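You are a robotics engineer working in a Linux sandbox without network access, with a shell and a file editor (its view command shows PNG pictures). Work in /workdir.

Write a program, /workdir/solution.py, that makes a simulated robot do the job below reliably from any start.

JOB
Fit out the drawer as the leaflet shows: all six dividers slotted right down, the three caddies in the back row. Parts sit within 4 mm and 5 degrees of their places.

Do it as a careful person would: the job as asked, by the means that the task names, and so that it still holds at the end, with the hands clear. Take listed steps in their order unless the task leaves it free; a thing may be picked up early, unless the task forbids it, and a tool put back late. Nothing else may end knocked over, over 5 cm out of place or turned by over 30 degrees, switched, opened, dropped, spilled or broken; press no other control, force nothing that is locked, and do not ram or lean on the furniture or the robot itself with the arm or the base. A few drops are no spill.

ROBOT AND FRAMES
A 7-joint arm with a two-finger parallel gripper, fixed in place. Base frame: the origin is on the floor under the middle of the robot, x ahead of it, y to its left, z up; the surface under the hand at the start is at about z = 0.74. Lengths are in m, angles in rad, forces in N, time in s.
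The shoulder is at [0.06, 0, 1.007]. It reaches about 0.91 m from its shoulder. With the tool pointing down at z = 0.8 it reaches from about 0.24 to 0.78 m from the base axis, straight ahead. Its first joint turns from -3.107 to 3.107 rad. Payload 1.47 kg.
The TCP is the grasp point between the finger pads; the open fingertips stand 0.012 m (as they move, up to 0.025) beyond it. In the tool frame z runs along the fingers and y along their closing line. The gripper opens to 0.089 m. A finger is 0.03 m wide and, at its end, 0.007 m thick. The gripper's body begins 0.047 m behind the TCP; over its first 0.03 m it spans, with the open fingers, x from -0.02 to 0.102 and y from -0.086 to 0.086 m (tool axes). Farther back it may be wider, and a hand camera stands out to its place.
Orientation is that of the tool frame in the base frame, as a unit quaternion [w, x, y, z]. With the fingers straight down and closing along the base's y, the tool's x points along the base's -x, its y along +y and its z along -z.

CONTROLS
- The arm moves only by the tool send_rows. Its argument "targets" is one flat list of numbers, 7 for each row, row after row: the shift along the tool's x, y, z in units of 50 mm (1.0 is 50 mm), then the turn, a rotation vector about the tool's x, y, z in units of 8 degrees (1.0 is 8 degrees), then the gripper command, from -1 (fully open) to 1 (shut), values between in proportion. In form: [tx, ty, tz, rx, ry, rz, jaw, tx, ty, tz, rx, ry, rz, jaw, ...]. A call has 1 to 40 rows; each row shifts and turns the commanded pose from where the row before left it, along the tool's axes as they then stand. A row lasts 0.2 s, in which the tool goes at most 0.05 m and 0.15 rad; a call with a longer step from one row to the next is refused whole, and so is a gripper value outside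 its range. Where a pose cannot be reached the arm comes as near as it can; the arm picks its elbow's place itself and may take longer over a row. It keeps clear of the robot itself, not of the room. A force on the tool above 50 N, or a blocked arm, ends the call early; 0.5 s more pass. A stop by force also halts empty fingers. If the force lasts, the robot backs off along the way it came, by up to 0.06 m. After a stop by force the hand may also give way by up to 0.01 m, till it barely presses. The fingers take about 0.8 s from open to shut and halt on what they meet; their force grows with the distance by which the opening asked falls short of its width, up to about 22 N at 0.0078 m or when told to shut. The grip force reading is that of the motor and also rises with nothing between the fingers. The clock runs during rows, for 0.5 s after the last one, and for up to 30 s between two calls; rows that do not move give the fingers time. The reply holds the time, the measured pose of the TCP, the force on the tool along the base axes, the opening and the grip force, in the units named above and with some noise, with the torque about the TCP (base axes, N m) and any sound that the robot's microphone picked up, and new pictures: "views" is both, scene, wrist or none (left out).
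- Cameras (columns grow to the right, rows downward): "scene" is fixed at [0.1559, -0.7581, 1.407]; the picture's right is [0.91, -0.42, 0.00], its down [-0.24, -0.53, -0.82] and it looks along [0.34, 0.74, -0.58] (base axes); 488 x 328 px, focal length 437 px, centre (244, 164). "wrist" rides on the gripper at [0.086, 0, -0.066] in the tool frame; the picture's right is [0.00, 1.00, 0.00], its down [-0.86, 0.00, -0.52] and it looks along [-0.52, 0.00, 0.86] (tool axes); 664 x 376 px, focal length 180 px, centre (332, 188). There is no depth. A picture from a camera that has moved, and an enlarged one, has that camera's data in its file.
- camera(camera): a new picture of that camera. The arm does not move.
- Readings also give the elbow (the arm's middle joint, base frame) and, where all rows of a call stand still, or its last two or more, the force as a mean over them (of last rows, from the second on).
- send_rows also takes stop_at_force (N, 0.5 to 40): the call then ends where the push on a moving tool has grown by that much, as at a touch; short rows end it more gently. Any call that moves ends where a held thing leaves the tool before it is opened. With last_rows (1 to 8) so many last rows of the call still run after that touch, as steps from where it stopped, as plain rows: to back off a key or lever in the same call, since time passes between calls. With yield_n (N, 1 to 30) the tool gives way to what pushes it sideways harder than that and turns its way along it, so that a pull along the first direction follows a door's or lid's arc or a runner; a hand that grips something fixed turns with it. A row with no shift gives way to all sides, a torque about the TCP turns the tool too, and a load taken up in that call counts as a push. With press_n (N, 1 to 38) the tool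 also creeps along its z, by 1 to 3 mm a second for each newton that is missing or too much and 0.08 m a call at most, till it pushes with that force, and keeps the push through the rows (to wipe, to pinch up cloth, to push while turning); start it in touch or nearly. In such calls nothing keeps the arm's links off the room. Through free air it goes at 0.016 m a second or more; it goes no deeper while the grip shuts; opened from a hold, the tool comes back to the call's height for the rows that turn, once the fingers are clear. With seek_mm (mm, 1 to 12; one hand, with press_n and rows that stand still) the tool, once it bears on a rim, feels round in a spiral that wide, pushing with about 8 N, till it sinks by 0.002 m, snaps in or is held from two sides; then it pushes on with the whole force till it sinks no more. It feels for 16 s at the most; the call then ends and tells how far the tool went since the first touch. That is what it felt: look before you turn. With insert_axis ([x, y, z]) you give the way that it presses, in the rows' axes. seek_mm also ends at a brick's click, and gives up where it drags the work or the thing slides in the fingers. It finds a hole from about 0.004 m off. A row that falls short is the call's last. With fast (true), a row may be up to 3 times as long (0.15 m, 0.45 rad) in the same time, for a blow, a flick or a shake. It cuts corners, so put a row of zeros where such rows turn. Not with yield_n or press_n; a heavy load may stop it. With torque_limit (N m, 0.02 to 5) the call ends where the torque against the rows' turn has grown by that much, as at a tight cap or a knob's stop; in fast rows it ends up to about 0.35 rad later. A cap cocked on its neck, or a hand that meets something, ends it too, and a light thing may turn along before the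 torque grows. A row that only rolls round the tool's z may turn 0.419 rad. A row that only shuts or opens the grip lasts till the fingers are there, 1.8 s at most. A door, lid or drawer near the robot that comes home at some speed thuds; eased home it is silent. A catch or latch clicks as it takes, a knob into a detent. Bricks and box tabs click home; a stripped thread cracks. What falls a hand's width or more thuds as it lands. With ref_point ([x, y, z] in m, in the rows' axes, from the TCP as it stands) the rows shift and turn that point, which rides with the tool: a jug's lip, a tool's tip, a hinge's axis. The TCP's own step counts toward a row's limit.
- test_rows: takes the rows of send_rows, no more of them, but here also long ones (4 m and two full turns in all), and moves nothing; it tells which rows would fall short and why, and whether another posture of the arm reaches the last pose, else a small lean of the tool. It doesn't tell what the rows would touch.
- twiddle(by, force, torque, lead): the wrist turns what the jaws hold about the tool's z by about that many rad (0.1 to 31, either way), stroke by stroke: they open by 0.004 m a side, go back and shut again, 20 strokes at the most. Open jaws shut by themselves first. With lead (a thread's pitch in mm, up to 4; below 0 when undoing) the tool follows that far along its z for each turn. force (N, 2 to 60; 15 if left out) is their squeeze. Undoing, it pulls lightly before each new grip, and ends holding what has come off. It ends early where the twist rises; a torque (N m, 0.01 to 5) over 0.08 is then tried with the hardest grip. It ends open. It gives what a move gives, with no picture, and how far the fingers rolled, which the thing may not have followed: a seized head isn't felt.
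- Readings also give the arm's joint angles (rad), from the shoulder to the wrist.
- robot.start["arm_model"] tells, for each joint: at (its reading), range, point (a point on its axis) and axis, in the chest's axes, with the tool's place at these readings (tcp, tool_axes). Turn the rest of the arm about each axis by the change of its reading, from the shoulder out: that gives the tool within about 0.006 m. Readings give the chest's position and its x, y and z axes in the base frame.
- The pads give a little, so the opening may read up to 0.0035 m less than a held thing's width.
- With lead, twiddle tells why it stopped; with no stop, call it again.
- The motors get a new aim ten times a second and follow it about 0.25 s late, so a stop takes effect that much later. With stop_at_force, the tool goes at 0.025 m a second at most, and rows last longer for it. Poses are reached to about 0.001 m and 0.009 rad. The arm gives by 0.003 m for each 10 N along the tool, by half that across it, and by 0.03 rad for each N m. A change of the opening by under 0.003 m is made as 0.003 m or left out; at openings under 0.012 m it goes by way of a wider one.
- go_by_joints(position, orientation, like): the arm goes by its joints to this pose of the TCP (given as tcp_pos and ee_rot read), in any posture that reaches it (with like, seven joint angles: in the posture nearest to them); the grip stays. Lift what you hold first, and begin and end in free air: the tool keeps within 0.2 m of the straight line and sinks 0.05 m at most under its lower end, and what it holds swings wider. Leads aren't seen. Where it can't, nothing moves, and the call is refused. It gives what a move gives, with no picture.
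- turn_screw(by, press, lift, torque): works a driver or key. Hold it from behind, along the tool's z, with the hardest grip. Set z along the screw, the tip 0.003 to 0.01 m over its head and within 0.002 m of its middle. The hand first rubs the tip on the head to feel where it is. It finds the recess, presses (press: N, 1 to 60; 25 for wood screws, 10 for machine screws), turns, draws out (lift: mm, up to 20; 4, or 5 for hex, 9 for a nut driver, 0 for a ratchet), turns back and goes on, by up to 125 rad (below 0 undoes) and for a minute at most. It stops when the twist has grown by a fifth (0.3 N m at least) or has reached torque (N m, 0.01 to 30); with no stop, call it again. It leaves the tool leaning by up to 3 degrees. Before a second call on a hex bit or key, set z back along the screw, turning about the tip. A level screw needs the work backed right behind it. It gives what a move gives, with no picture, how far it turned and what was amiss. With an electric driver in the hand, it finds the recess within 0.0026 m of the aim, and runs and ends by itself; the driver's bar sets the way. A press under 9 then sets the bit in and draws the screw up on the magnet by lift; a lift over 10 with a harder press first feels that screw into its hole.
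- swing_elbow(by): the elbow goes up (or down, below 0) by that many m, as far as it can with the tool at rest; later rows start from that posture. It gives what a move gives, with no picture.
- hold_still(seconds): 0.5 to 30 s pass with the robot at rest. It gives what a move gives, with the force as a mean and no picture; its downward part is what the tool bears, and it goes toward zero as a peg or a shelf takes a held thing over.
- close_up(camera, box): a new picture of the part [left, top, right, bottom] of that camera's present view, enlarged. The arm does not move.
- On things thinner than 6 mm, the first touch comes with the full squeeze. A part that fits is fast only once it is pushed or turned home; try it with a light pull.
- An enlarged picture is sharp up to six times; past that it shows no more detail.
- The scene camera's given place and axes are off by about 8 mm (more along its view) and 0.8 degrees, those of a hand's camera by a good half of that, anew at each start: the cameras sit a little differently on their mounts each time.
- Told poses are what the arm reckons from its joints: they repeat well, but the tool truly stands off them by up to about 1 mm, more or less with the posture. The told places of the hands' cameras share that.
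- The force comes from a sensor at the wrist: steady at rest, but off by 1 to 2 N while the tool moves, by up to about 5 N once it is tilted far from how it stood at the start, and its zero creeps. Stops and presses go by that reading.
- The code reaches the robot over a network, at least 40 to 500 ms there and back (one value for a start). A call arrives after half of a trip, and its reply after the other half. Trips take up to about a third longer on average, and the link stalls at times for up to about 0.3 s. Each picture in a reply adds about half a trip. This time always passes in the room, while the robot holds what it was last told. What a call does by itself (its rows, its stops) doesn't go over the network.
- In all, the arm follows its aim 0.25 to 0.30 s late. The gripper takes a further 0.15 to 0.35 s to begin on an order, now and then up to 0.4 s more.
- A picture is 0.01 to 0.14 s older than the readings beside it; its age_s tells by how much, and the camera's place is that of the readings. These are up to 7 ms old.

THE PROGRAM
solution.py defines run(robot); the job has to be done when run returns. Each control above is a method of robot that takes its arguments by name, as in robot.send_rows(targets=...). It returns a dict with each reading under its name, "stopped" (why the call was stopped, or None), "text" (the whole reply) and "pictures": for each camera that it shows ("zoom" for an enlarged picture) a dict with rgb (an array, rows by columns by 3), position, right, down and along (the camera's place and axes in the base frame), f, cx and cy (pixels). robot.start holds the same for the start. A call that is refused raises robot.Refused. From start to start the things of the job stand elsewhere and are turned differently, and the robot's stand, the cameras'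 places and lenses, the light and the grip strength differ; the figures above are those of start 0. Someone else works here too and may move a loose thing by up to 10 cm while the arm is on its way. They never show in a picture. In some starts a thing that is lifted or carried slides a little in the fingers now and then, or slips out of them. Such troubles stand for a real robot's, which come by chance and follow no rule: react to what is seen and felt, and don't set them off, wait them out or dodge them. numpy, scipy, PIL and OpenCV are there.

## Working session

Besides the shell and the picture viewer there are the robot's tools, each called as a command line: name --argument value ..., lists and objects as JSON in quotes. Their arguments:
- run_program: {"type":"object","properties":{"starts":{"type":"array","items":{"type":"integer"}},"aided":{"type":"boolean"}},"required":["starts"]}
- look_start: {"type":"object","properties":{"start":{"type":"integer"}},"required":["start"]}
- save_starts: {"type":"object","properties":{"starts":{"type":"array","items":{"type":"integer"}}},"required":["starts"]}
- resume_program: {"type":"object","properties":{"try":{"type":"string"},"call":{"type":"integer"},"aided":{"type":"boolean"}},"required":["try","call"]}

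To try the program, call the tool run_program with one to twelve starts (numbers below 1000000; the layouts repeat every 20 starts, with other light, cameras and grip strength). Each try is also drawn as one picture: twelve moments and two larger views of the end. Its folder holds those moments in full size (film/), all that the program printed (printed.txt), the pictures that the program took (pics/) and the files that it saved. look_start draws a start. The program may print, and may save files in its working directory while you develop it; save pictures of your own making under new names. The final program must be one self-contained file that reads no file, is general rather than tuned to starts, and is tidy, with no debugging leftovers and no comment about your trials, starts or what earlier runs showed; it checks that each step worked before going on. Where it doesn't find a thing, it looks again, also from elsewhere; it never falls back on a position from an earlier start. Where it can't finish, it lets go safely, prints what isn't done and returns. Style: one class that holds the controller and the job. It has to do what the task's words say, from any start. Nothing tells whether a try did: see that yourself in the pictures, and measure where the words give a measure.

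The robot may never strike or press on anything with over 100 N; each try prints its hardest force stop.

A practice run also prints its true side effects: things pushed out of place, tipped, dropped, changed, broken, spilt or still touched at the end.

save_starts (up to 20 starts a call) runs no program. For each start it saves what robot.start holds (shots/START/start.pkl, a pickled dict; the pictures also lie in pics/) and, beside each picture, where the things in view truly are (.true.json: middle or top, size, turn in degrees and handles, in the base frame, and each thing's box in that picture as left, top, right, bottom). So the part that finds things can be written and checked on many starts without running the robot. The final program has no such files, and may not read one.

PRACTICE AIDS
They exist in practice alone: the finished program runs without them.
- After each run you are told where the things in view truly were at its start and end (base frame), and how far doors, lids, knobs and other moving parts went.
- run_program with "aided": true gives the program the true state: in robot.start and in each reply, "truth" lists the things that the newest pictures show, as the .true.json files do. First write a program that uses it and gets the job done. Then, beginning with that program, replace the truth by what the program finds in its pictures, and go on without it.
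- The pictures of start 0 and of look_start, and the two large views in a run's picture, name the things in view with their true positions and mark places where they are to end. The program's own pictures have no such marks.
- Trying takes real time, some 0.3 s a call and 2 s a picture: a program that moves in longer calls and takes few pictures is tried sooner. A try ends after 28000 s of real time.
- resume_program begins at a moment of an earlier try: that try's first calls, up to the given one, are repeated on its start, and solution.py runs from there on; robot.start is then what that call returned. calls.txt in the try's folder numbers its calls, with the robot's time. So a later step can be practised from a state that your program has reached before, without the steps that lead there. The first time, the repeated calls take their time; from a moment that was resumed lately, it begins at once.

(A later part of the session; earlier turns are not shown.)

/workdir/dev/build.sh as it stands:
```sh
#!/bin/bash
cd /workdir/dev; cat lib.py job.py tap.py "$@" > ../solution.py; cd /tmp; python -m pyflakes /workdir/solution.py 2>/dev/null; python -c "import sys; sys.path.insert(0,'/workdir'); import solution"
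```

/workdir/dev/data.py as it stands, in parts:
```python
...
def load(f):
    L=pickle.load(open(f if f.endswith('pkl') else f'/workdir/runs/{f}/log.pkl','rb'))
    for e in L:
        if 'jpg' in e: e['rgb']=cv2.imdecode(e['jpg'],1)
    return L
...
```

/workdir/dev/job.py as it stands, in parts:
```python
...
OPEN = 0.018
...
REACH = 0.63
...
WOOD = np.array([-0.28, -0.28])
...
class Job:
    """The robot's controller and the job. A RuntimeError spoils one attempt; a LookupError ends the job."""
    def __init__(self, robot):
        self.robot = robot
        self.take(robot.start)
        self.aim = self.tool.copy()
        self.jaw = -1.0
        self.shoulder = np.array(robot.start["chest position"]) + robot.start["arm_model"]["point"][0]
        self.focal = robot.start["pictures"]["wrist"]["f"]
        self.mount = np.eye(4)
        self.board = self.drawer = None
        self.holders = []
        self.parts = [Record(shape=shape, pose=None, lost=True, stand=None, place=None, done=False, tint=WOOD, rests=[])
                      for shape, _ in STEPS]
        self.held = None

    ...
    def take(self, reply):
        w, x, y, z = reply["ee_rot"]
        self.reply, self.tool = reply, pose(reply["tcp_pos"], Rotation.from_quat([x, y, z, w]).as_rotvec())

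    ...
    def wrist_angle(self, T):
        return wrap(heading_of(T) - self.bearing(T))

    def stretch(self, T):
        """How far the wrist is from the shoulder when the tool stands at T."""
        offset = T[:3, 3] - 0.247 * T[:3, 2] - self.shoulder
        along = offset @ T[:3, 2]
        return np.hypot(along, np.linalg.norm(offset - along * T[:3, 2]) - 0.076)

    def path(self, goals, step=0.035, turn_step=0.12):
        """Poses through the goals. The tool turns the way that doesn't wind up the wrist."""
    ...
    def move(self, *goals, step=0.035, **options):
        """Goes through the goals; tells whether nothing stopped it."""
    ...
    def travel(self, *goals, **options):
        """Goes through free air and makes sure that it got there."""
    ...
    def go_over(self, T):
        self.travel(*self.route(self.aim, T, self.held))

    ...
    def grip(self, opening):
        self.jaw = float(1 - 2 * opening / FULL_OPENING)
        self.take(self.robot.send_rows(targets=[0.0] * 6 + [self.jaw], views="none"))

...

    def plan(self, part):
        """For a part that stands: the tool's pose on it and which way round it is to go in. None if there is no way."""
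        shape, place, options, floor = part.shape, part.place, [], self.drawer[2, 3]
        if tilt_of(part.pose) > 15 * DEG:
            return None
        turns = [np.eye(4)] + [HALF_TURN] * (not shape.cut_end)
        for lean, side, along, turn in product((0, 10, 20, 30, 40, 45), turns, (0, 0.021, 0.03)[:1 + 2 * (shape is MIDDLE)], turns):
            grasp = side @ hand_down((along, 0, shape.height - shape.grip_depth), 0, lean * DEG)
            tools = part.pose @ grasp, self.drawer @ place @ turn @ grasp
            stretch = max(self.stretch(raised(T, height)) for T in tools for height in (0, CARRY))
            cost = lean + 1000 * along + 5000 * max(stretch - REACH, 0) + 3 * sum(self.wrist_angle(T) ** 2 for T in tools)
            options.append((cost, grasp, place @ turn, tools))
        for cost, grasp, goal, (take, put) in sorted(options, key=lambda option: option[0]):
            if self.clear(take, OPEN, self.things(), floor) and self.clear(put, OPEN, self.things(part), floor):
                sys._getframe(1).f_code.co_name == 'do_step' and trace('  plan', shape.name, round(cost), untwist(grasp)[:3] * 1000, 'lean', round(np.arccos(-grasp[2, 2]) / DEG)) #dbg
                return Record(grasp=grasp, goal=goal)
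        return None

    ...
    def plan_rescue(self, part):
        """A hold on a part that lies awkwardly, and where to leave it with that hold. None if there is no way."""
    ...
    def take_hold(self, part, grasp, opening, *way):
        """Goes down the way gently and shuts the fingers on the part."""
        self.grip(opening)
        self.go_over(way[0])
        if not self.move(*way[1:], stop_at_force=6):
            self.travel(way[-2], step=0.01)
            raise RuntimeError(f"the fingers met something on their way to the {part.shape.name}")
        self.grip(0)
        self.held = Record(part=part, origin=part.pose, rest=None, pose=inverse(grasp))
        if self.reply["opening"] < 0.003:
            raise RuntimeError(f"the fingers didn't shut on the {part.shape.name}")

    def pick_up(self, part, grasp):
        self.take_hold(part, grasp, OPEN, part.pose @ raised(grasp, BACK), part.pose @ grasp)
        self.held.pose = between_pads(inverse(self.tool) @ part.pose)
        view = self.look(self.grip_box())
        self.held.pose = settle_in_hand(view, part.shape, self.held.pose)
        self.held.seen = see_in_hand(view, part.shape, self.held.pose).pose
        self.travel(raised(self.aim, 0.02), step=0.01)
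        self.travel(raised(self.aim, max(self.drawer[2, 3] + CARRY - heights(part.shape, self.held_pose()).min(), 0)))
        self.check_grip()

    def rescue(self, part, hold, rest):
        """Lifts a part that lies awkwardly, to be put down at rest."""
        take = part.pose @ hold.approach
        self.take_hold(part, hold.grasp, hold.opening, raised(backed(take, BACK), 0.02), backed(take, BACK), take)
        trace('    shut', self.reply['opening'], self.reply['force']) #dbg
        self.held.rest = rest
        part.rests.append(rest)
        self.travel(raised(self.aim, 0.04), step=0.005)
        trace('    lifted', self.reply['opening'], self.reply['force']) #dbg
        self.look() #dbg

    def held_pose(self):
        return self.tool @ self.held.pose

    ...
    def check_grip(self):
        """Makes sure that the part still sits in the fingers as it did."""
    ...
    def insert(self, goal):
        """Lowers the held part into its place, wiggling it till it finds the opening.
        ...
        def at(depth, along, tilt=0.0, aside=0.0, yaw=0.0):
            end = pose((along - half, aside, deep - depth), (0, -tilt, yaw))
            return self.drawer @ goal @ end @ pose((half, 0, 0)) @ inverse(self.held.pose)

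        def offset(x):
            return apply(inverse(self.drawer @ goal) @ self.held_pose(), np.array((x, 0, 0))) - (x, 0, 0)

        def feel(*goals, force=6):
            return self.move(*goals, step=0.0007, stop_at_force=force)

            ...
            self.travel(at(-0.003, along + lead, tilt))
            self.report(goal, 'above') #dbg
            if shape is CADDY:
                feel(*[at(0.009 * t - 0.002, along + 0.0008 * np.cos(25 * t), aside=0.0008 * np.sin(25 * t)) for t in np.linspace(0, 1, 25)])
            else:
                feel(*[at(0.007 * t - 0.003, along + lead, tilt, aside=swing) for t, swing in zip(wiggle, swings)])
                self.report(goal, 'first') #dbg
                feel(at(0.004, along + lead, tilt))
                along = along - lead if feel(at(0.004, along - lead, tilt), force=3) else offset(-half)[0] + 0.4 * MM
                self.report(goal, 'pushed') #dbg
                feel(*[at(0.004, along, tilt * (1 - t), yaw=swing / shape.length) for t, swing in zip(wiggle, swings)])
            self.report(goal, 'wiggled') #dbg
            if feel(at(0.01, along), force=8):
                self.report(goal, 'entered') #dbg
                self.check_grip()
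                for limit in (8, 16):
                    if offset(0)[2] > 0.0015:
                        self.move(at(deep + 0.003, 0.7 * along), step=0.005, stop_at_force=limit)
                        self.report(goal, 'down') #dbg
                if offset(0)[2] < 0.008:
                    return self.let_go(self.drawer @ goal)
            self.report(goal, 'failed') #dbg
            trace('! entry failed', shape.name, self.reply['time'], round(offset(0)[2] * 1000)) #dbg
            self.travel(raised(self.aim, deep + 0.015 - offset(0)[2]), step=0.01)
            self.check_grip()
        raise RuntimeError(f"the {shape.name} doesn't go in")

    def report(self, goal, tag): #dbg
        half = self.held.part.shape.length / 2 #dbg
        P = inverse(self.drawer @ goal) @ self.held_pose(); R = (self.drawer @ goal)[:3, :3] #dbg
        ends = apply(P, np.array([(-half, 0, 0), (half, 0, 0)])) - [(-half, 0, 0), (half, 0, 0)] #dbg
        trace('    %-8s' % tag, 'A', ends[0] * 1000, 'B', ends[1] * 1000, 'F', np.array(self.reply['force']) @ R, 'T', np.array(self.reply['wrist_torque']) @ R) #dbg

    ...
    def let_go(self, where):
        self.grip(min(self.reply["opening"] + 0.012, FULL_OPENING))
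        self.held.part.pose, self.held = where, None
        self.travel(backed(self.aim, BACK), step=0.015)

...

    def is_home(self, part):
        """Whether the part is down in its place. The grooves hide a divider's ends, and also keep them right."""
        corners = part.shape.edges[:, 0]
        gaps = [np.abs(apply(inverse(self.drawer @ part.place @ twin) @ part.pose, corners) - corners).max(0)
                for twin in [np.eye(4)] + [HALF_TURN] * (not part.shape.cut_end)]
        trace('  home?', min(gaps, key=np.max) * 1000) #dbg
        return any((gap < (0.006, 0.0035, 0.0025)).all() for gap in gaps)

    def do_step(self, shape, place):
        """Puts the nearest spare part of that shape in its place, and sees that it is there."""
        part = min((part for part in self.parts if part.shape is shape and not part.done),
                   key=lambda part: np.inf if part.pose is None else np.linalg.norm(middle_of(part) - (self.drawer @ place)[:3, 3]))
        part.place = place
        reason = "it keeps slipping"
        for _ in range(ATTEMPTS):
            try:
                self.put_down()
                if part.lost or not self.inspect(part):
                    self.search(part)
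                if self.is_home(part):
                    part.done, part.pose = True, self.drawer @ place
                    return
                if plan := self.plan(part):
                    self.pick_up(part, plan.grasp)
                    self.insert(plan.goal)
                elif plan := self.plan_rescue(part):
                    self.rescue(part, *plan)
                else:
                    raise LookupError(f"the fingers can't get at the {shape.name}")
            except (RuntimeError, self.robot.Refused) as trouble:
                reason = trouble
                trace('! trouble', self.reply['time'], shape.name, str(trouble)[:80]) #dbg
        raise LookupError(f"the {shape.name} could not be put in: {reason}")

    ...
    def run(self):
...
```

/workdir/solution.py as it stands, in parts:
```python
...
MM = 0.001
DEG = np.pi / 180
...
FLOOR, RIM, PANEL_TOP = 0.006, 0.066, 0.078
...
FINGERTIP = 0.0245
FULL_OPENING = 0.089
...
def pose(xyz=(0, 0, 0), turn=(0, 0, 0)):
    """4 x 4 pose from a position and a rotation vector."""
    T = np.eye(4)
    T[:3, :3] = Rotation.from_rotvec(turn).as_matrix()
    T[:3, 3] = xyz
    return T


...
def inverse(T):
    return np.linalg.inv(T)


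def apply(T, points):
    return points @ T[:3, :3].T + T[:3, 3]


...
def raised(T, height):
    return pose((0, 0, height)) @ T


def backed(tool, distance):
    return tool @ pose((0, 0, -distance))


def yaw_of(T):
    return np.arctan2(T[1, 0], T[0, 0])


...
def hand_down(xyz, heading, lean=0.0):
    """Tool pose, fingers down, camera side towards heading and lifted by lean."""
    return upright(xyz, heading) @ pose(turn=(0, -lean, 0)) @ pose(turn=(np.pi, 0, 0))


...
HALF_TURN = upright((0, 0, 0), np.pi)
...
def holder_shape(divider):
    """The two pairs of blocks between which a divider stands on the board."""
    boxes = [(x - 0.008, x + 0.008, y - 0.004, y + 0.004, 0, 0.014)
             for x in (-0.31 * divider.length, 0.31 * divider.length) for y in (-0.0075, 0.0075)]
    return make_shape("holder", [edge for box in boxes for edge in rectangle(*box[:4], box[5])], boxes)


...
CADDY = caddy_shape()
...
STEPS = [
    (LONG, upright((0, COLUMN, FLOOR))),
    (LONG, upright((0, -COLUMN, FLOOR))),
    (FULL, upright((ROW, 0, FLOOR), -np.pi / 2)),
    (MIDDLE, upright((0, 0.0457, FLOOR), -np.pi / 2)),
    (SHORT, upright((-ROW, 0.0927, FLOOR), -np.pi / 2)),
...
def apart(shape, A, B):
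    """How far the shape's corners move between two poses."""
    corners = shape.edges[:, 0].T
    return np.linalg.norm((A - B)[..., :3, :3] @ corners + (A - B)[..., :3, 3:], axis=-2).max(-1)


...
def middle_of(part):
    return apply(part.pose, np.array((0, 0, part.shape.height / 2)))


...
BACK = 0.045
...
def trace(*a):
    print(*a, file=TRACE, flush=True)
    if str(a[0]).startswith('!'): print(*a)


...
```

run_program --starts '[21,24,28,29,15,20]' --aided true

```text
start 21: the program ran to its end; ended at 297 s after 180 calls; force stops 0; side effects: none; picture: runs/029_start21/film.png
truly, at the start (base frame, m): long divider middle [0.267, 0.511, 0.777], turned 45.0 degrees; long divider middle [0.295, 0.483, 0.777], turned 45.0 degrees; full-width divider middle [0.324, 0.454, 0.777], turned 45.0 degrees; middle divider middle [0.59, 0.188, 0.777], turned 45.0 degrees; short divider middle [0.562, 0.11, 0.777], turned 45.0 degrees; short divider middle [0.668, 0.216, 0.777], turned 45.0 degrees; oak caddy middle [0.575, 0.039, 0.788], turned 45.0 degrees; oak caddy middle [0.657, 0.121, 0.788], turned 45.0 degrees; oak caddy middle [0.739, 0.203, 0.788], turned 45.0 degrees; grooved drawer middle [0.451, 0.317, 0.788], turned -45.0 degrees; parts board middle [0.467, 0.311, 0.751], turned -45.0 degrees
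truly, at the end (base frame, m): long divider middle [0.498, 0.298, 0.783], turned 45.0 degrees; long divider middle [0.431, 0.364, 0.783], turned 45.0 degrees; full-width divider middle [0.505, 0.372, 0.783], turned -45.0 degrees; middle divider middle [0.432, 0.364, 0.783], turned -45.0 degrees; short divider middle [0.522, 0.158, 0.777], turned 37.0 degrees; short divider middle [0.668, 0.216, 0.777], turned 45.0 degrees; oak caddy middle [0.575, 0.039, 0.788], turned 45.0 degrees; oak caddy middle [0.657, 0.121, 0.788], turned 45.0 degrees; oak caddy middle [0.739, 0.203, 0.788], turned 45.0 degrees; grooved drawer middle [0.451, 0.318, 0.788], turned -45.0 degrees; parts board middle [0.467, 0.311, 0.751], turned -45.0 degrees; orange t-shirt middle [0.789, 0.018, 0.759], its own corners (two of the hem, then the upper outer ends) [[0.807, 0.101, 0.742], [0.828, 0.107, 0.742], [0.851, 0.009, 0.741], [0.868, 0.029, 0.742]], the middle of its top edge [0.729, -0.057, 0.761], 23% lying open
! trouble 273.8 short divider stopped in row 5: the held thing left the tool; the commanded pose is now the me
Stopped: the fingers can't get at the short divider. Not put in: short divider, short divider, caddy, caddy, caddy.
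! end: calls 180 pics 65 time 297.1 cpu 43

start 24: the program ran to its end; ended at 702 s after 397 calls; force stops 0; side effects: none; picture: runs/029_start24/film.png
truly, at the start (base frame, m): long divider middle [0.196, 0.582, 0.777], turned 45.0 degrees; long divider middle [0.224, 0.553, 0.777], turned 45.0 degrees; full-width divider middle [0.253, 0.525, 0.777], turned 45.0 degrees; middle divider middle [0.519, 0.259, 0.777], turned 45.0 degrees; short divider middle [0.491, 0.181, 0.777], turned 45.0 degrees; short divider middle [0.597, 0.287, 0.777], turned 45.0 degrees; oak caddy middle [0.504, 0.11, 0.788], turned 45.0 degrees; oak caddy middle [0.586, 0.192, 0.788], turned 45.0 degrees; oak caddy middle [0.668, 0.274, 0.788], turned 45.0 degrees; orange t-shirt middle [0.718, 0.089, 0.759], its own corners (two of the hem, then the upper outer ends) [[0.736, 0.172, 0.742], [0.757, 0.178, 0.742], [0.78, 0.08, 0.741], [0.797, 0.1, 0.742]], the middle of its top edge [0.658, 0.014, 0.761], 23% lying open
truly, at the end (base frame, m): long divider middle [0.426, 0.369, 0.783], turned 45.0 degrees; long divider middle [0.36, 0.435, 0.783], turned 45.0 degrees; full-width divider middle [0.434, 0.443, 0.783], turned 135.0 degrees; middle divider middle [0.36, 0.434, 0.783], turned -45.0 degrees; short divider middle [0.286, 0.426, 0.783], turned -45.0 degrees; short divider middle [0.418, 0.296, 0.783], turned 135.0 degrees; oak caddy middle [0.524, 0.399, 0.794], turned 135.0 degrees; oak caddy middle [0.457, 0.465, 0.794], turned 135.0 degrees; oak caddy middle [0.391, 0.532, 0.794], turned 135.0 degrees; grooved drawer middle [0.38, 0.389, 0.788], turned -45.0 degrees; parts board middle [0.396, 0.382, 0.751], turned -45.0 degrees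; drawer leaflet middle [0.706, 0.579, 0.873], turned -33.0 degrees; orange t-shirt middle [0.718, 0.089, 0.759], its own corners (two of the hem, then the upper outer ends) [[0.736, 0.172, 0.742], [0.757, 0.178, 0.742], [0.78, 0.08, 0.741], [0.797, 0.1, 0.742]], the middle of its top edge [0.658, 0.014, 0.761], 23% lying open
! trouble 136.2 long divider the long divider slid in the fingers
! trouble 331.4 short divider the short divider slid in the fingers
! trouble 408.2 short divider the short divider slid in the fingers
! trouble 483.0 caddy stopped in row 3: the held thing left the tool; the commanded pose is now the me
! trouble 628.1 caddy the caddy slipped out
All six dividers and three caddies are in their places.
! end: calls 397 pics 137 time 701.1 cpu 67

start 28: the program ran to its end; ended at 548 s after 308 calls; force stops 0; side effects: none; picture: runs/029_start28/film.png
truly, at the start (base frame, m): long divider middle [0.161, 0.546, 0.777], turned 45.0 degrees; long divider middle [0.189, 0.518, 0.777], turned 45.0 degrees; full-width divider middle [0.217, 0.49, 0.777], turned 45.0 degrees; middle divider middle [0.484, 0.223, 0.777], turned 45.0 degrees; short divider middle [0.456, 0.145, 0.777], turned 45.0 degrees; short divider middle [0.562, 0.252, 0.777], turned 45.0 degrees; oak caddy middle [0.468, 0.075, 0.788], turned 45.0 degrees; oak caddy middle [0.55, 0.157, 0.788], turned 45.0 degrees; oak caddy middle [0.632, 0.239, 0.788], turned 45.0 degrees; grooved drawer middle [0.345, 0.353, 0.788], turned -45.0 degrees; parts board middle [0.36, 0.347, 0.751], turned -45.0 degrees; orange t-shirt middle [0.065, 0.671, 0.757], its own corners (two of the hem, then the upper outer ends) [[0.006, 0.553, 0.742], [-0.044, 0.547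, 0.742], [-0.017, 0.691, 0.741], [-0.038, 0.673, 0.741]], the middle of its top edge [0.159, 0.735, 0.742], 25% lying open
truly, at the end (base frame, m): long divider middle [0.391, 0.333, 0.783], turned 45.0 degrees; long divider middle [0.325, 0.4, 0.783], turned 45.0 degrees; full-width divider middle [0.399, 0.408, 0.783], turned 135.0 degrees; middle divider middle [0.325, 0.399, 0.783], turned -45.0 degrees; short divider middle [0.251, 0.391, 0.783], turned -45.0 degrees; short divider middle [0.383, 0.259, 0.783], turned 135.0 degrees; oak caddy middle [0.488, 0.364, 0.794], turned 135.0 degrees; oak caddy middle [0.422, 0.43, 0.794], turned 135.0 degrees; oak caddy middle [0.355, 0.497, 0.794], turned 135.0 degrees; grooved drawer middle [0.345, 0.353, 0.788], turned -45.0 degrees; parts board middle [0.36, 0.347, 0.751], turned -45.0 degrees; drawer leaflet middle [0.684, 0.505, 0.873], turned -47.0 degrees; orange t-shirt middle [0.683, 0.053, 0.759], its own corners (two of the hem, then the upper outer ends) [[0.701, 0.136, 0.742], [0.722, 0.142, 0.742], [0.744, 0.045, 0.741], [0.761, 0.065, 0.742]], the middle of its top edge [0.623, -0.022, 0.761], 23% lying open
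All six dividers and three caddies are in their places.
! end: calls 308 pics 111 time 547.8 cpu 38

start 29: the program ran to its end; ended at 368 s after 196 calls; force stops 0; side effects: none; picture: runs/029_start29/film.png
truly, at the start (base frame, m): long divider middle [0.45, 0.222, 0.777], turned 0.0 degrees; long divider middle [0.45, 0.182, 0.777], turned 0.0 degrees; full-width divider middle [0.45, 0.143, 0.777], turned 0.0 degrees; middle divider middle [0.45, -0.234, 0.777], turned 0.0 degrees; short divider middle [0.375, -0.269, 0.777], turned 0.0 degrees; short divider middle [0.525, -0.27, 0.777], turned 0.0 degrees; oak caddy middle [0.334, -0.328, 0.788], turned 0.0 degrees; oak caddy middle [0.45, -0.329, 0.788], turned 0.0 degrees; oak caddy middle [0.566, -0.329, 0.788], turned 0.0 degrees; grooved drawer middle [0.444, -0.045, 0.788], turned -90.0 degrees; parts board middle [0.45, -0.06, 0.751], turned -90.0 degrees; drawer leaflet middle [0.783, -0.153, 0.873], turned -81.0 degrees; orange t-shirt middle [0.47, -0.495, 0.759], its own corners (two of the hem, then the upper outer ends) [[0.542, -0.449, 0.742], [0.561, -0.46, 0.742], [0.508, -0.545, 0.741], [0.534, -0.543, 0.742]], the middle of its top edge [0.375, -0.506, 0.761], 23% lying open
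truly, at the end (base frame, m): long divider middle [0.492, -0.215, 0.836], turned 0.0 degrees; long divider middle [0.483, -0.122, 0.815], turned 30.0 degrees; full-width divider middle [0.45, 0.142, 0.777], turned 0.0 degrees; short divider middle [0.375, -0.27, 0.777], turned 0.0 degrees; oak caddy middle [0.334, -0.329, 0.788], turned 0.0 degrees; grooved drawer middle [0.473, -0.168, 0.828], turned -90.0 degrees; parts board middle [0.45, -0.06, 0.751], turned -90.0 degrees; drawer leaflet middle [0.783, -0.153, 0.873], turned -81.0 degrees; orange t-shirt middle [0.47, -0.495, 0.759], its own corners (two of the hem, then the upper outer ends) [[0.542, -0.449, 0.742], [0.561, -0.46, 0.742], [0.508, -0.545, 0.741], [0.534, -0.543, 0.742]], the middle of its top edge [0.375, -0.506, 0.761], 23% lying open
! entry failed long divider 166.8 41
! trouble 168.4 long divider the long divider slid in the fingers
! trouble 216.1 long divider the drawer can't be made out
! trouble 267.2 long divider the arm fell short
! trouble 271.9 long divider the arm fell short
! trouble 286.4 long divider the arm fell short
! trouble 291.2 long divider the arm fell short
! trouble 306.0 long divider the arm fell short
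! trouble 310.6 long divider the arm fell short
! trouble 324.3 long divider the arm fell short
! trouble 329.7 long divider the arm fell short
! trouble 342.8 long divider the arm fell short
! trouble 348.1 long divider the arm fell short
! trouble 361.2 long divider the arm fell short
! trouble 366.8 long divider the arm fell short
Stopped: the long divider could not be put in: the arm fell short. Not put in: long divider, full-width divider, middle divider, short divider, short divider, caddy, caddy, caddy.
! end: calls 196 pics 61 time 367.8 cpu 65

start 15: the program ran to its end; ended at 494 s after 319 calls; force stops 0; side effects: none; picture: runs/029_start15/film.png
truly, at the start (base frame, m): long divider middle [0.302, 0.476, 0.777], turned 45.0 degrees; long divider middle [0.33, 0.447, 0.777], turned 45.0 degrees; full-width divider middle [0.359, 0.419, 0.777], turned 45.0 degrees; middle divider middle [0.625, 0.153, 0.777], turned 45.0 degrees; short divider middle [0.597, 0.075, 0.777], turned 45.0 degrees; short divider middle [0.703, 0.181, 0.777], turned 45.0 degrees; oak caddy middle [0.61, 0.004, 0.788], turned 45.0 degrees; oak caddy middle [0.692, 0.086, 0.788], turned 45.0 degrees; oak caddy middle [0.774, 0.168, 0.788], turned 45.0 degrees; orange t-shirt middle [0.207, 0.6, 0.757], its own corners (two of the hem, then the upper outer ends) [[0.148, 0.482, 0.742], [0.098, 0.476, 0.742], [0.125, 0.62, 0.741], [0.104, 0.602, 0.741]], the middle of its top edge [0.301, 0.664, 0.742], 25% lying open; grooved drawer middle [0.486, 0.282, 0.788], turned -45.0 degrees
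truly, at the end (base frame, m): long divider middle [0.533, 0.263, 0.783], turned 45.0 degrees; long divider middle [0.467, 0.33, 0.783], turned 45.0 degrees; full-width divider middle [0.541, 0.337, 0.783], turned -45.0 degrees; middle divider middle [0.467, 0.329, 0.783], turned -45.0 degrees; short divider middle [0.393, 0.321, 0.783], turned -45.0 degrees; short divider middle [0.525, 0.189, 0.783], turned 135.0 degrees; oak caddy middle [0.63, 0.294, 0.794], turned 135.0 degrees; oak caddy middle [0.563, 0.36, 0.794], turned 135.0 degrees; oak caddy middle [0.497, 0.427, 0.794], turned 135.0 degrees; grooved drawer middle [0.487, 0.283, 0.788], turned -45.0 degrees; parts board middle [0.502, 0.276, 0.751], turned -45.0 degrees; drawer leaflet middle [0.79, 0.447, 0.873], turned -47.0 degrees; orange t-shirt middle [0.824, -0.017, 0.759], its own corners (two of the hem, then the upper outer ends) [[0.842, 0.066, 0.742], [0.863, 0.072, 0.742], [0.886, -0.026, 0.741], [0.903, -0.006, 0.742]], the middle of its top edge [0.764, -0.092, 0.761], 23% lying open
! entry failed caddy 465.6 57
All six dividers and three caddies are in their places.
! end: calls 319 pics 116 time 493.8 cpu 39

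start 20: the program ran to its end; ended at 521 s after 308 calls; force stops 0; side effects: none; picture: runs/029_start20/film.png
truly, at the start (base frame, m): long divider middle [0.45, 0.272, 0.777], turned 0.0 degrees; long divider middle [0.45, 0.232, 0.777], turned 0.0 degrees; full-width divider middle [0.45, 0.192, 0.777], turned 0.0 degrees; middle divider middle [0.45, -0.185, 0.777], turned 0.0 degrees; short divider middle [0.375, -0.22, 0.777], turned 0.0 degrees; short divider middle [0.525, -0.22, 0.777], turned 0.0 degrees; oak caddy middle [0.334, -0.279, 0.788], turned 0.0 degrees; oak caddy middle [0.45, -0.279, 0.788], turned 0.0 degrees; oak caddy middle [0.566, -0.279, 0.788], turned 0.0 degrees; orange t-shirt middle [0.47, -0.445, 0.759], its own corners (two of the hem, then the upper outer ends) [[0.542, -0.399, 0.742], [0.561, -0.41, 0.742], [0.508, -0.495, 0.741], [0.534, -0.493, 0.742]], the middle of its top edge [0.375, -0.456, 0.761], 23% lying open
truly, at the end (base frame, m): long divider middle [0.462, -0.041, 0.783], turned 0.0 degrees; long divider middle [0.462, 0.053, 0.783], turned 0.0 degrees; full-width divider middle [0.52, 0.006, 0.783], turned 90.0 degrees; middle divider middle [0.462, 0.052, 0.783], turned -90.0 degrees; short divider middle [0.404, 0.099, 0.783], turned -90.0 degrees; short divider middle [0.404, -0.087, 0.783], turned 90.0 degrees; oak caddy middle [0.552, -0.088, 0.794], turned 90.0 degrees; oak caddy middle [0.552, 0.005, 0.794], turned 90.0 degrees; oak caddy middle [0.552, 0.1, 0.794], turned 90.0 degrees; grooved drawer middle [0.444, 0.006, 0.788], turned -90.0 degrees; parts board middle [0.45, -0.01, 0.751], turned -90.0 degrees; drawer leaflet middle [0.876, -0.099, 0.873], turned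 -79.0 degrees; orange t-shirt middle [0.47, -0.445, 0.759], its own corners (two of the hem, then the upper outer ends) [[0.542, -0.399, 0.742], [0.561, -0.41, 0.742], [0.508, -0.495, 0.741], [0.534, -0.493, 0.742]], the middle of its top edge [0.375, -0.456, 0.761], 23% lying open
All six dividers and three caddies are in their places.
! end: calls 308 pics 111 time 520.3 cpu 39
```

```bash
cd /workdir; sed -n 28,75p runs/029_start29/trace.txt | cut -c1-170
```

```text
    down     A [-0.11 -0.5  -0.14] B [-0.11 -0.15 -0.38] F [-0.3 -0.8  0.6] T [-0.08 -0.07 -0.06]
    drawer [ 0.15  0.1  -0.2  -0.31 -0.01  0.1 ] 0.99 699 [0.05 0.05 0.05]
  inspect [-0.52  0.13  0.23 -1.06 -0.47 -0.31] 0.94 292 at [ 0.54 46.69  6.46] tilt 0
  home? [0.58 0.48 0.55]
    drawer [ 0.11 -0.29 -0.11  0.64 -0.06 -0.6 ] 0.97 226 [0.23 0.2  0.26]
  inspect [ 0.04  0.18  0.42  0.39 -0.45 -0.25] 0.96 325 at [-12.28 266.96   0.16] tilt 0
  home? [ 12.28 314.02   5.92]
  plan long divider 1 [ 0.   0.  44.5] lean 0
    grip 0.5 1.00 [-0.36  0.21 27.99]
    grip 0.9 0.71 [ 0.55  0.21 28.68]
    drawer [ 0.18  0.07 -0.05  0.24 -0.21 -0.46] 0.98 571 [0.05 0.06 0.08]
    grip 1.1 0.92 [-0.4   0.5  28.11]
    drawer [ 0.24 -0.01 -0.14  0.15 -0.14 -0.67] 1.00 374 [0.07 0.11 0.08]
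    above    A [ 1.81 -0.48 62.76] B [ 1.7   0.16 70.17] F [ 0.1  0.2 -0.3] T [-0.02  0.02  0.01]
    first    A [ 2.2  -0.01 55.08] B [ 2.05 -0.34 63.46] F [ 0.2 -0.5 -0.3] T [-0.06 -0.02  0.09]
    pushed   A [-0.31  0.08 54.66] B [-0.51 -0.26 64.49] F [ 1.6 -0.2 -1.1] T [-0.05 -0.16  0.05]
    wiggled  A [-0.49  0.33 55.41] B [-0.5  -0.5  56.51] F [ 2.4 -1.7 -0.6] T [-0.11 -0.13  0.19]
    entered  A [-0.27  0.15 50.19] B [-0.27 -0.67 50.33] F [ 6.5  -2.09  2.9 ] T [-0.11  0.06  0.05]
    grip 1.9 0.96 [ 0.14 -0.   28.49]
   stop 83 165.5 MAIN/do_step/insert/move stopped in row 4: the force on the tool changed by as much a []
    down     A [ 0.2   0.34 40.91] B [ 0.2  -0.48 42.01] F [ 4.1 -1.4 -0.3] T [-0.05  0.01  0.03]
   stop 84 166.8 MAIN/do_step/insert/move stopped in row 3: the force on the tool changed by as much a []
    down     A [ 0.3   0.78 40.21] B [ 0.29 -0.53 41.31] F [ 1.  -0.2 -2.4] T [-0.02 -0.07  0.02]
    failed   A [ 0.3   0.78 40.21] B [ 0.29 -0.53 41.31] F [ 1.  -0.2 -2.4] T [-0.02 -0.07  0.02]
! entry failed long divider 166.8 41
    grip 8.1 0.88 [ 1.77  0.02 28.  ]
! trouble 168.4 long divider the long divider slid in the fingers
   stop 88 172.2 MAIN/do_step/put_down/move stopped in row 4: the force on the tool changed by as much a []
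    set down [-1.79  0.15 36.92] 0.0063 [-0.1, 1.1, -7.1]
    drawer [ 5.68  3.66  2.99 -0.06 -0.01  0.32] 0.18 136 [0.14 0.46 0.29]
  inspect [ -6.78  -1.67  -1.33 -11.7   65.34  -8.26] 0.29 98 at [  26.78 -142.33   64.73] tilt 4
    drawer [  2.42   2.17   5.02  -0.31   0.18 -12.96] 0.18 134 [0.17 0.14 0.33]
  search ['0.82 349 0.84', '0.76 256 0.70', '0.82 349 0.83', '0.74 201 0.54', '0.81 347 0.83']
    drawer [ 6.17 -5.56  0.96 -0.12 -0.29 -1.28] 0.15 130 [0.14 0.15 0.22]
  inspect [ 0.06 -0.03  0.1   4.62 -1.1  -0.02] 0.92 290 at [ 23.92 -69.91  31.47] tilt 14
  home? [24.13 25.99 26.74]
  plan long divider 0 [ 0.   0.  44.5] lean 0
    grip 2.2 0.98 [ 0.44  0.43 28.36]
    grip 1.2 0.84 [ 1.11 -0.06 28.95]
    drawer [ 4.73 -5.29 -5.29 -0.3  -0.11 -1.2 ] 0.10 68 [0.14 0.3  0.32]
    drawer [-341.46 -186.83    3.85    0.02    0.01 3111.  ] 0.35 7 [5.32 5.97 2.48]
! trouble 216.1 long divider the drawer can't be made out
   stop 117 221.9 MAIN/do_step/put_down/move stopped in row 4: the force on the tool changed by as much a []
    set down [ 0.34  1.46 38.74] 0.0061 [0.4, 3.5, -1.2]
    drawer [-6.1  -5.99  3.74  0.06 -0.14 -1.22] 0.18 134 [0.18 0.23 0.3 ]
  inspect [   1.18    1.59   53.39 3112.91   18.79   -5.91] 0.18 45 at [  21.18 -142.41  119.45] tilt 178
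    drawer [ 2.96  4.23 -0.29 -0.39  0.08 -0.5 ] 0.13 97 [0.17 0.18 0.29]
  search ['0.81 341 0.91', '0.67 195 0.51']
```

View /workdir/runs/029_start29/film.png

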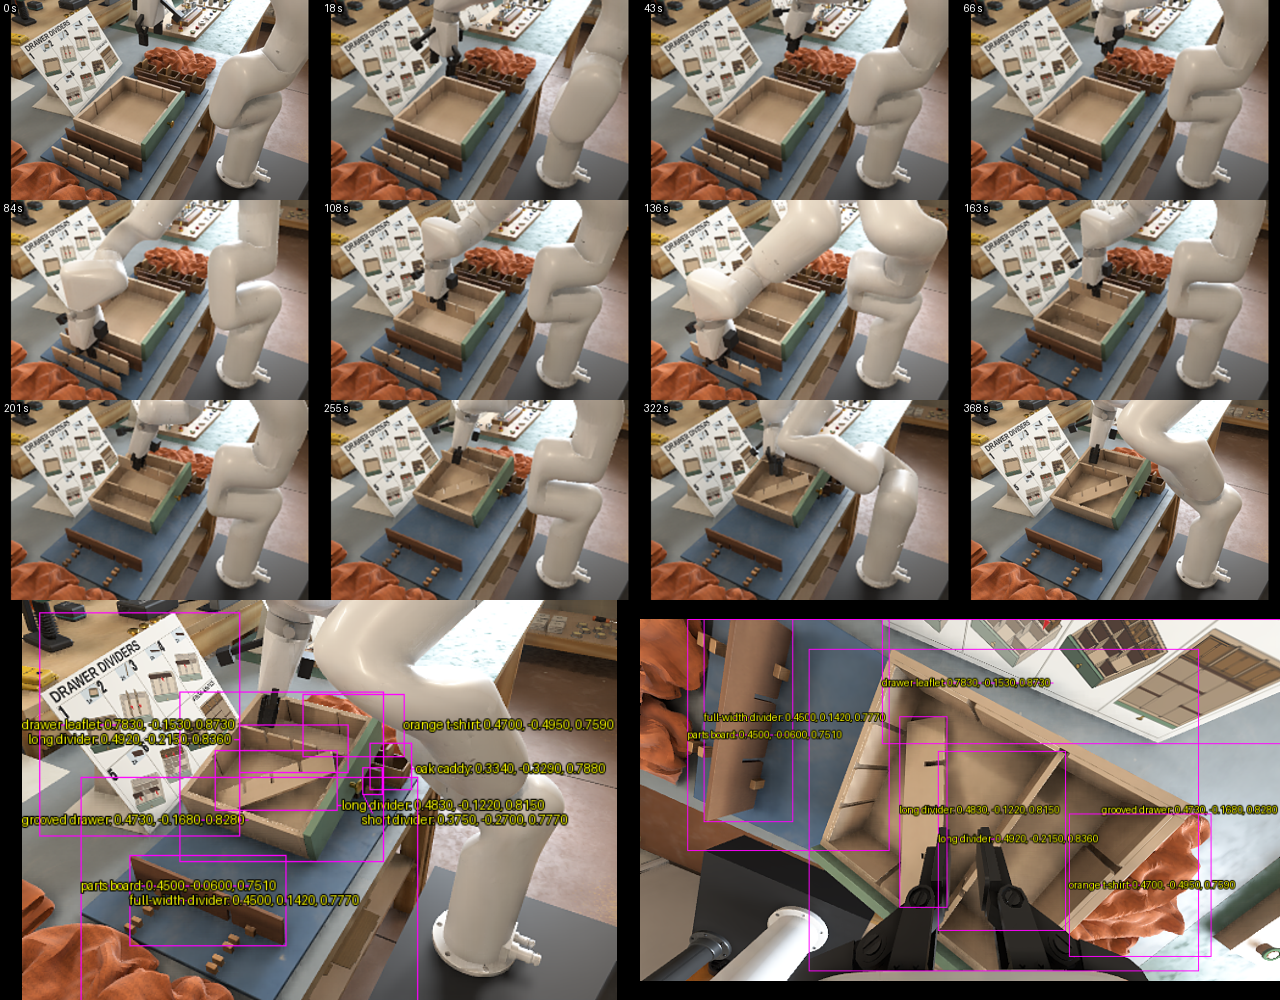

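```bash
cd /workdir; for d in runs/01[3-9]_* runs/02[0-9]_*; do f=$d/trace.txt; [ -f $f ] && grep -q DROP $f && continue; [ -f $f ] && awk -v d=$(basename $d) '/left the tool/&&/stop /{s=$4" row"$8} /^! trouble/&&/left the tool|slipped out/{p=$4; w=1; t=s; s=""} w&&/inspect/{sub(/.* at /,""); print d,p,t,$0; w=0}' $f; done | sed 's/MAIN.do_step.//' | cut -c1-140; grep -h "entered\|pushed" runs/029_start{21,24,28,15,20}/trace.txt | awk '{gsub(/[\[\]]/," "); print $1,$3,$11,$13}' | paste - - - - - - - - | cut -c1-220
```

```text
017_start6 long pick_up/travel/move row3:   inspect [ 4.35 -5.18  4.3  -7.82  8.54  0.16] 0.27 89 0
018_start6 caddy insert/travel/move row7:   inspect [-6.04 -4.76 -4.95 16.63 15.03 38.91] 0.17 65 0
023_start22 short insert/travel/move row5: [-264.89  -30.64   19.67] tilt 124
023_start27 caddy insert/travel/move row5: [ -95.79 -290.86   26.71] tilt 90
026_start21 full-width insert/travel/move row5: [ -6.47 199.26  32.69] tilt 122
026_start24 caddy pick_up/travel/move row3: [ 101.62 -280.87   -0.73] tilt 0
026_start24 caddy pick_up/travel/move row3: [-118.46 -276.16    2.34] tilt 0
029_start21 short insert/travel/move row5: [ -81.16 -163.37    0.14] tilt 0
029_start24 caddy pick_up/travel/move row3: [ 104.94 -282.79   -1.17] tilt 0
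029_start24 caddy  [-133.98 -301.66   -0.32] tilt 0
pushed 1.09 0.71 -0.4	entered 1.12 -0.07 -0.7	pushed 1.24 0.5 -0.5	entered 1.06 0.22 0.09	pushed -0.83 1.2 -0.2	entered -1.05 2.4 0.5	pushed -0.34 2.4 0.3	entered -0.72 3.75 2.3
pushed -0.9 2.33 0.2	entered -1.32 4.67 1.71	pushed -0.48 1.98 -0.1	entered -0.66 4.52 1.21	pushed -0.76 0.64 -0.5	entered -0.82 -0.14 -0.8	pushed -0.57 1.13 0.2	entered -0.78 -0.13 1.
pushed -0.41 0.43 -0.1	entered -1.04 0.28 0.	pushed -1.53 0.14 -0.3	entered -1.78 -0.07 -0.8	entered 0.2 -0.64 -0.9	entered 0.21 -0.07 -0.6	entered 0.24 0.71 -0.6	pushed -0.91 0.57 -0.3
entered 0.01 0. -0.5	pushed -0.55 0.14 -0.1	entered -0.26 0. -0.4	pushed -0.76 2.12 -0.3	entered -1.12 0.85 -0.2	pushed 0.14 1.2 -0.3	entered 0.17 0.21 -0.6	pushed 0.51 1.06 0.2
entered 0.71 0.07 -0.6	pushed -1.12 0.71 -0.4	entered -1.53 0.71 0.3	entered 0.17 0.57 -0.6	entered -0.45 0.43 -0.7	entered 0.27 0.57 -0.7	pushed 0.03 0.57 -0.1	entered 0.79 -0.07 -0.6
pushed 0.76 -0.07 -0.8	entered 0.58 -0.21 -0.7	pushed -1.33 0.21 -0.7	entered -1.72 -0.28 -0.6	pushed -0.33 2.69 0.	entered -0.44 3.53 1.	pushed -1.09 1.13 -0.5	entered -1.21 0.42 -0.4
pushed -1.42 1.13 -0.1	entered -1.56 2.26 1.09	entered -0.21 -0.64 -0.4	entered 0.77 2.76 0.3	entered 1.17 -0.21 -0.3	pushed -0.74 0.5 -0.4	entered -1.35 0.4 -0.6	pushed -0.75 1.5 -0.6
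entered -1.15 1.4 0.6	pushed -0.22 1.9 -0.4	entered -0.54 2.7 1.2	pushed 0. 0.4 -0.	entered 0.1 -0.2 -0.2	pushed -0.46 2.6 0.5	entered -0.69 4.2 1.8	pushed -0.96 1.7 0.2
entered -1.28 -0. 0.2	entered 0.84 -0.7 -0.1	entered 0.62 0.6 -0.	entered -0.3 0.9 0.3				
```

```bash
cd /workdir/dev; python - <<'E'
j=open('job.py').read()
def rep(s,a,b):
    assert s.count(a)==1,(s.count(a),a); return s.replace(a,b)
j=rep(j,'''                along = along - lead if feel(at(0.004, along - lead, tilt), force=3) else offset(-half)[0] + 0.4 * MM
''','''                self.move(at(0.004, along - 0.0022, tilt), step=0.0004, stop_at_force=2.5)
                along = offset(-half)[0] + 0.6 * MM
''')
j=rep(j,'''                for limit in (8, 16):
                    if offset(0)[2] > 0.0015:
                        self.move(at(deep + 0.003, 0.7 * along), step=0.005, stop_at_force=limit)
                        self.report(goal, 'down') #dbg
                if offset(0)[2] < 0.008:
                    return self.let_go(self.drawer @ goal)
''','''                self.move(at(deep + 0.003, along), step=0.005, stop_at_force=10)
                self.report(goal, 'down') #dbg
                return self.let_go(self.held_pose())
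''')
j=rep(j,'''            self.travel(raised(self.aim, deep + 0.015 - offset(0)[2]), step=0.01)
            self.check_grip()
''','''            self.lift(0.025)
            self.check_grip()
''')
j=rep(j,'''        self.grip(0)
        self.held = Record(part=part, origin=part.pose, rest=None, pose=inverse(grasp))
''','''        self.held = Record(part=part, origin=part.pose, rest=None, pose=inverse(grasp), unloaded=self.reply["force"][2])
        self.grip(0)
''')
j=rep(j,'''        self.travel(raised(self.aim, 0.02), step=0.01)
        self.travel(raised(self.aim, max(''','''        self.lift(*((0.006, 0.025, 0.06) if self.is_slotted(part) else (0.02,)))
        self.travel(raised(self.aim, max(''')
j=rep(j,'''    def rescue(self, part, hold, rest):''','''    def lift(self, *stages):
        """Lifts the held part by stages. One that is caught and takes something along is lowered again and let go."""
        start = self.aim
        for height in stages:
            if not self.move(raised(start, height), step=0.01):
                raise RuntimeError(self.reply["stopped"])
            if self.held.unloaded - self.reply["force"][2] > 5:
                self.move(start, step=0.005)
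                self.held.part.presses = 0
                self.let_go(self.held_pose())
                raise RuntimeError("the part is caught")

    def press_home(self, part):
        """Presses on the higher end of a part that has stuck in its place; that also frees a wedged divider."""
        shape, part.presses = part.shape, part.presses + 1
        end = 0 if shape is CADDY else np.copysign(0.35 * shape.length, part.pose[2, 0])
        top = apply(part.pose, np.array((end, 0, shape.height)))
        tool = next(self.fingertips_at(top, yaw_of(part.pose)), None)
        if tool is None:
            raise RuntimeError(f"the {shape.name} is out of reach")
        self.grip(0)
        self.go_over(raised(tool, 0.015))
        self.move(raised(tool, self.drawer[2, 3] + FLOOR + shape.height - top[2] - 0.004), step=0.003, stop_at_force=15)
        self.travel(raised(tool, 0.03))

    def rescue(self, part, hold, rest):''')
j=rep(j,'''    def plan(self, part):''','''    def fingertips_at(self, point, yaw):
        """The tool poses within reach that put the shut fingertips at the point, square to the yaw, best first."""
        tools = [backed(hand_down(point, yaw + k * np.pi / 2, lean * DEG), FINGERTIP) for lean in (0, 15, 30, 45) for k in range(4)]
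        tools.sort(key=lambda T: T[2, 2] + 0.02 * self.wrist_angle(T) ** 2)
        return (T for T in tools if self.stretch(raised(T, BACK)) < REACH and self.stretch(T) < REACH)

    def plan(self, part):''')
a=j.index("    def is_home"); b=j.index("    def do_step")
j=j[:a]+'''    def is_within(self, part, limits):
        """Whether no corner of the part is farther from its place than the limits, along, across and up."""
        corners = part.shape.edges[:, 0]
        gaps = [np.abs(apply(inverse(self.drawer @ part.place @ twin) @ part.pose, corners) - corners).max(0)
                for twin in [np.eye(4)] + [HALF_TURN] * (not part.shape.cut_end)]
        limits[2] < 0.01 and trace('  home?', min(gaps, key=np.max) * 1000) #dbg
        return any((gap < limits).all() for gap in gaps)

    def is_home(self, part):
        """Whether the part is down in its place. The grooves hide a divider's ends, and also keep them right."""
        return self.is_within(part, (0.006, 0.0035, 0.0025))

    def is_slotted(self, part):
        """Whether the part is in its place, though perhaps not down."""
        return self.is_within(part, (0.01, 0.005, 0.052))

'''+j[b:]
j=rep(j,'''                if plan := self.plan(part):
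                    self.pick_up(part, plan.grasp)
''','''                if self.is_slotted(part) and part.presses < 3:
                    trace('! press', shape.name, self.reply['time']) #dbg
                    self.press_home(part)
                elif plan := self.plan(part):
                    part.presses = 0
                    self.pick_up(part, plan.grasp)
''')
j=rep(j,"done=False, tint=WOOD, rests=[])","done=False, tint=WOOD, rests=[], presses=0)")
open('job.py','w').write(j)
E
cat > state.py <<'E'
"""state.py: job state from a log; used offline and to build a resuming solution (state.py RUN [call])"""
import sys, pickle, re, base64, numpy as np, os, subprocess
def state(run, call=10**9):
    L=[e for e in pickle.load(open(f'/workdir/runs/{run}/log.pkl','rb')) if e['call']<=call and e.get('drawer') is not None]
    e=L[-1]; n=len(e['parts'])
    first=lambda k:next((x['parts'][k][1] for x in L if x['parts'][k][1] is not None),None)
    last=lambda k:next((x['parts'][k][1] for x in L[::-1] if x['parts'][k][1] is not None),None)
    tints={}
    for l in open(f'/workdir/runs/{run}/trace.txt'):
        m=re.match(r'found (.*?) \[.*\[(.*)\]',l)
        if m: tints[m[1]]=[float(v) for v in m[2].split()]
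    s=dict(mount=e['mount'].tolist(),drawer=e['drawer'].tolist(),board=L[0]['drawer'].tolist(),call=e['call'],tool=e['tool'].tolist(),
      parts=[dict(name=e['parts'][k][0],lost=e['parts'][k][1] is None,pose=last(k).tolist(),stand=first(k).tolist(),tint=tints.get(e['parts'][k][0],[-.28,-.28])) for k in range(n)])
    st=pickle.load(open(f'/workdir/shots/0/start.pkl','rb'))
    s['focal']=next((x['f'] for x in L if x['cam']=='wrist'),180)
    return s
RESTORE='''

def restore(j, s):
    j.mount, j.drawer, j.board = (np.array(s[k]) for k in ('mount', 'drawer', 'board'))
    j.shoulder, j.focal, j.held, j.holders, j.parts = np.array([0.06, 0, 1.007]), s['focal'], None, [], []
    for (shape, _), p in zip(STEPS, s['parts']):
        part = Record(shape=shape, pose=np.array(p['pose']), lost=p['lost'], stand=np.array(p['stand']), place=None, done=False, tint=np.array(p['tint']), rests=[], presses=0, failed=[])
        j.parts.append(part)
        if shape is not CADDY: j.holders.append(Record(shape=holder_shape(shape), pose=part.stand))
    todo = []
    for shape, place in STEPS:
        for part in j.parts:
            if part.shape is shape and not part.done and not todo and np.linalg.norm(part.pose[:3, 3] - (j.drawer @ place)[:3, 3]) < 0.005:
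                part.done, part.place = True, place
                break
        else: todo.append((shape, place))
    return todo
'''
if __name__=='__main__':
    s=state(sys.argv[1],*map(int,sys.argv[2:3])); n=int(sys.argv[3]) if len(sys.argv)>3 else 1
    open('/tmp/resume.py','w').write(RESTORE+f'''
STATE={s!r}
def _init(self, robot):
    self.robot = robot; self.take(robot.hold_still(seconds=0.5)); self.aim = self.tool.copy(); self.jaw = float(1 - 2 * OPEN / FULL_OPENING)
    self.todo = restore(self, STATE)
Job.__init__ = _init
def MAIN(job):
    try:
        for shape, place in job.todo[:{n}]: job.do_step(shape, place)
        print('STEP DONE')
    except LookupError as e: print('Stopped', e)
''')
    subprocess.run(['/workdir/dev/build.sh','/tmp/resume.py']); print('resume at call',s['call'])
E
cat > t19.py <<'E'
"""t19.py RUN[:call] ... offline planner on the last state of runs"""
import sys, time, numpy as np, os
os.chdir('/tmp'); sys.path.insert(0,'/workdir'); sys.path.insert(0,'/workdir/dev')
import solution as S, state
S.trace=lambda *a: print('     ',*a)
exec(state.RESTORE,S.__dict__)
def make(arg):
    run,*c=arg.split(':'); s=state.state(run,*map(int,c))
    j=S.Job.__new__(S.Job); todo=S.restore(j,s); j.aim=j.tool=np.array(s['tool']); j.reachable=lambda *g: True
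    sh,place=todo[0]
    part=max((p for p in j.parts if p.shape is sh and not p.done),key=lambda p:S.apart(sh,p.pose,p.stand)); part.place=place; part.lost=False
    return j,part
def describe(j,part):
    L=S.inverse(j.drawer)@part.pose
    print(part.shape.name,'mid',np.round(S.apply(S.inverse(j.drawer),S.middle_of(part))*1000),'x',L[:3,0],'z',L[:3,2],'r %.2f'%np.hypot(*part.pose[:2,3]))
def solve(j,part):
    describe(j,part)
    for n in range(5):
        t=time.time()
        if j.plan(part): print('      OK'); return True
        if r:=j.plan_rescue(part): part.pose=r[1]; part.rests.append(r[1])
        elif hasattr(j,'plan_shove') and (r:=j.plan_shove(part)): part.pose=r.pose
        else: print('      NO WAY %.1fs'%(time.time()-t)); return False
        print('      %.1fs'%(time.time()-t))
if __name__=='__main__':
    for a in sys.argv[1:]: print(a,end=' '); solve(*make(a))
E
./build.sh; python t19.py 023_start22 023_start27 026_start21 029_start21 022_start11 022_start7 022_start8 022_start5
```

```text
023_start22 short divider mid [ -87. -225.   28.] x [ 1. -0.  0.] z [-0. -0.  1.] r 0.52
      OK
023_start27 caddy mid [-128. -284.   39.] x [ 0. -1.  0.] z [0. 0. 1.] r 0.65
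      OK
026_start21 full-width divider mid [-13. 187.  28.] x [-1.  0. -0.] z [-0.  0.  1.] r 0.56
      OK
029_start21 short divider mid [ -87. -225.   28.] x [ 1. -0.  0.] z [-0.  0.  1.] r 0.57
      OK
022_start11 long divider mid [ -9. 172.  26.] x [-1.  0. -0.] z [0.   0.41 0.91] r 0.58
        rescue cost 33 rest 0.2001079698010588 [ 20.   144.    66.24] w 6 open 0.024 tilts [6, 0] tcp [ 0.   0.  65.5] z [ 0.  0. -1.]
      1.7s
      OK
022_start7 long divider mid [-12. 267.  28.] x [-1. -0.  0.] z [ 0. -0.  1.] r 0.61
      OK
022_start8 short divider mid [  63. -225.   29.] x [ 1. -0.  0.] z [-0.  0.  1.] r 0.61
      OK
022_start5 full-width divider mid [ 20. 145.  69.] x [ 1.  0. -0.] z [-0.  1.  0.] r 0.45
        rescue cost 40 rest 0.026117513763550055 [ 20.   144.    66.02] w 6 open 0.05 tilts [45, 0] tcp [ 0.   0.  46.5] z [ 0.  0. -1.]
      0.7s
      OK
```

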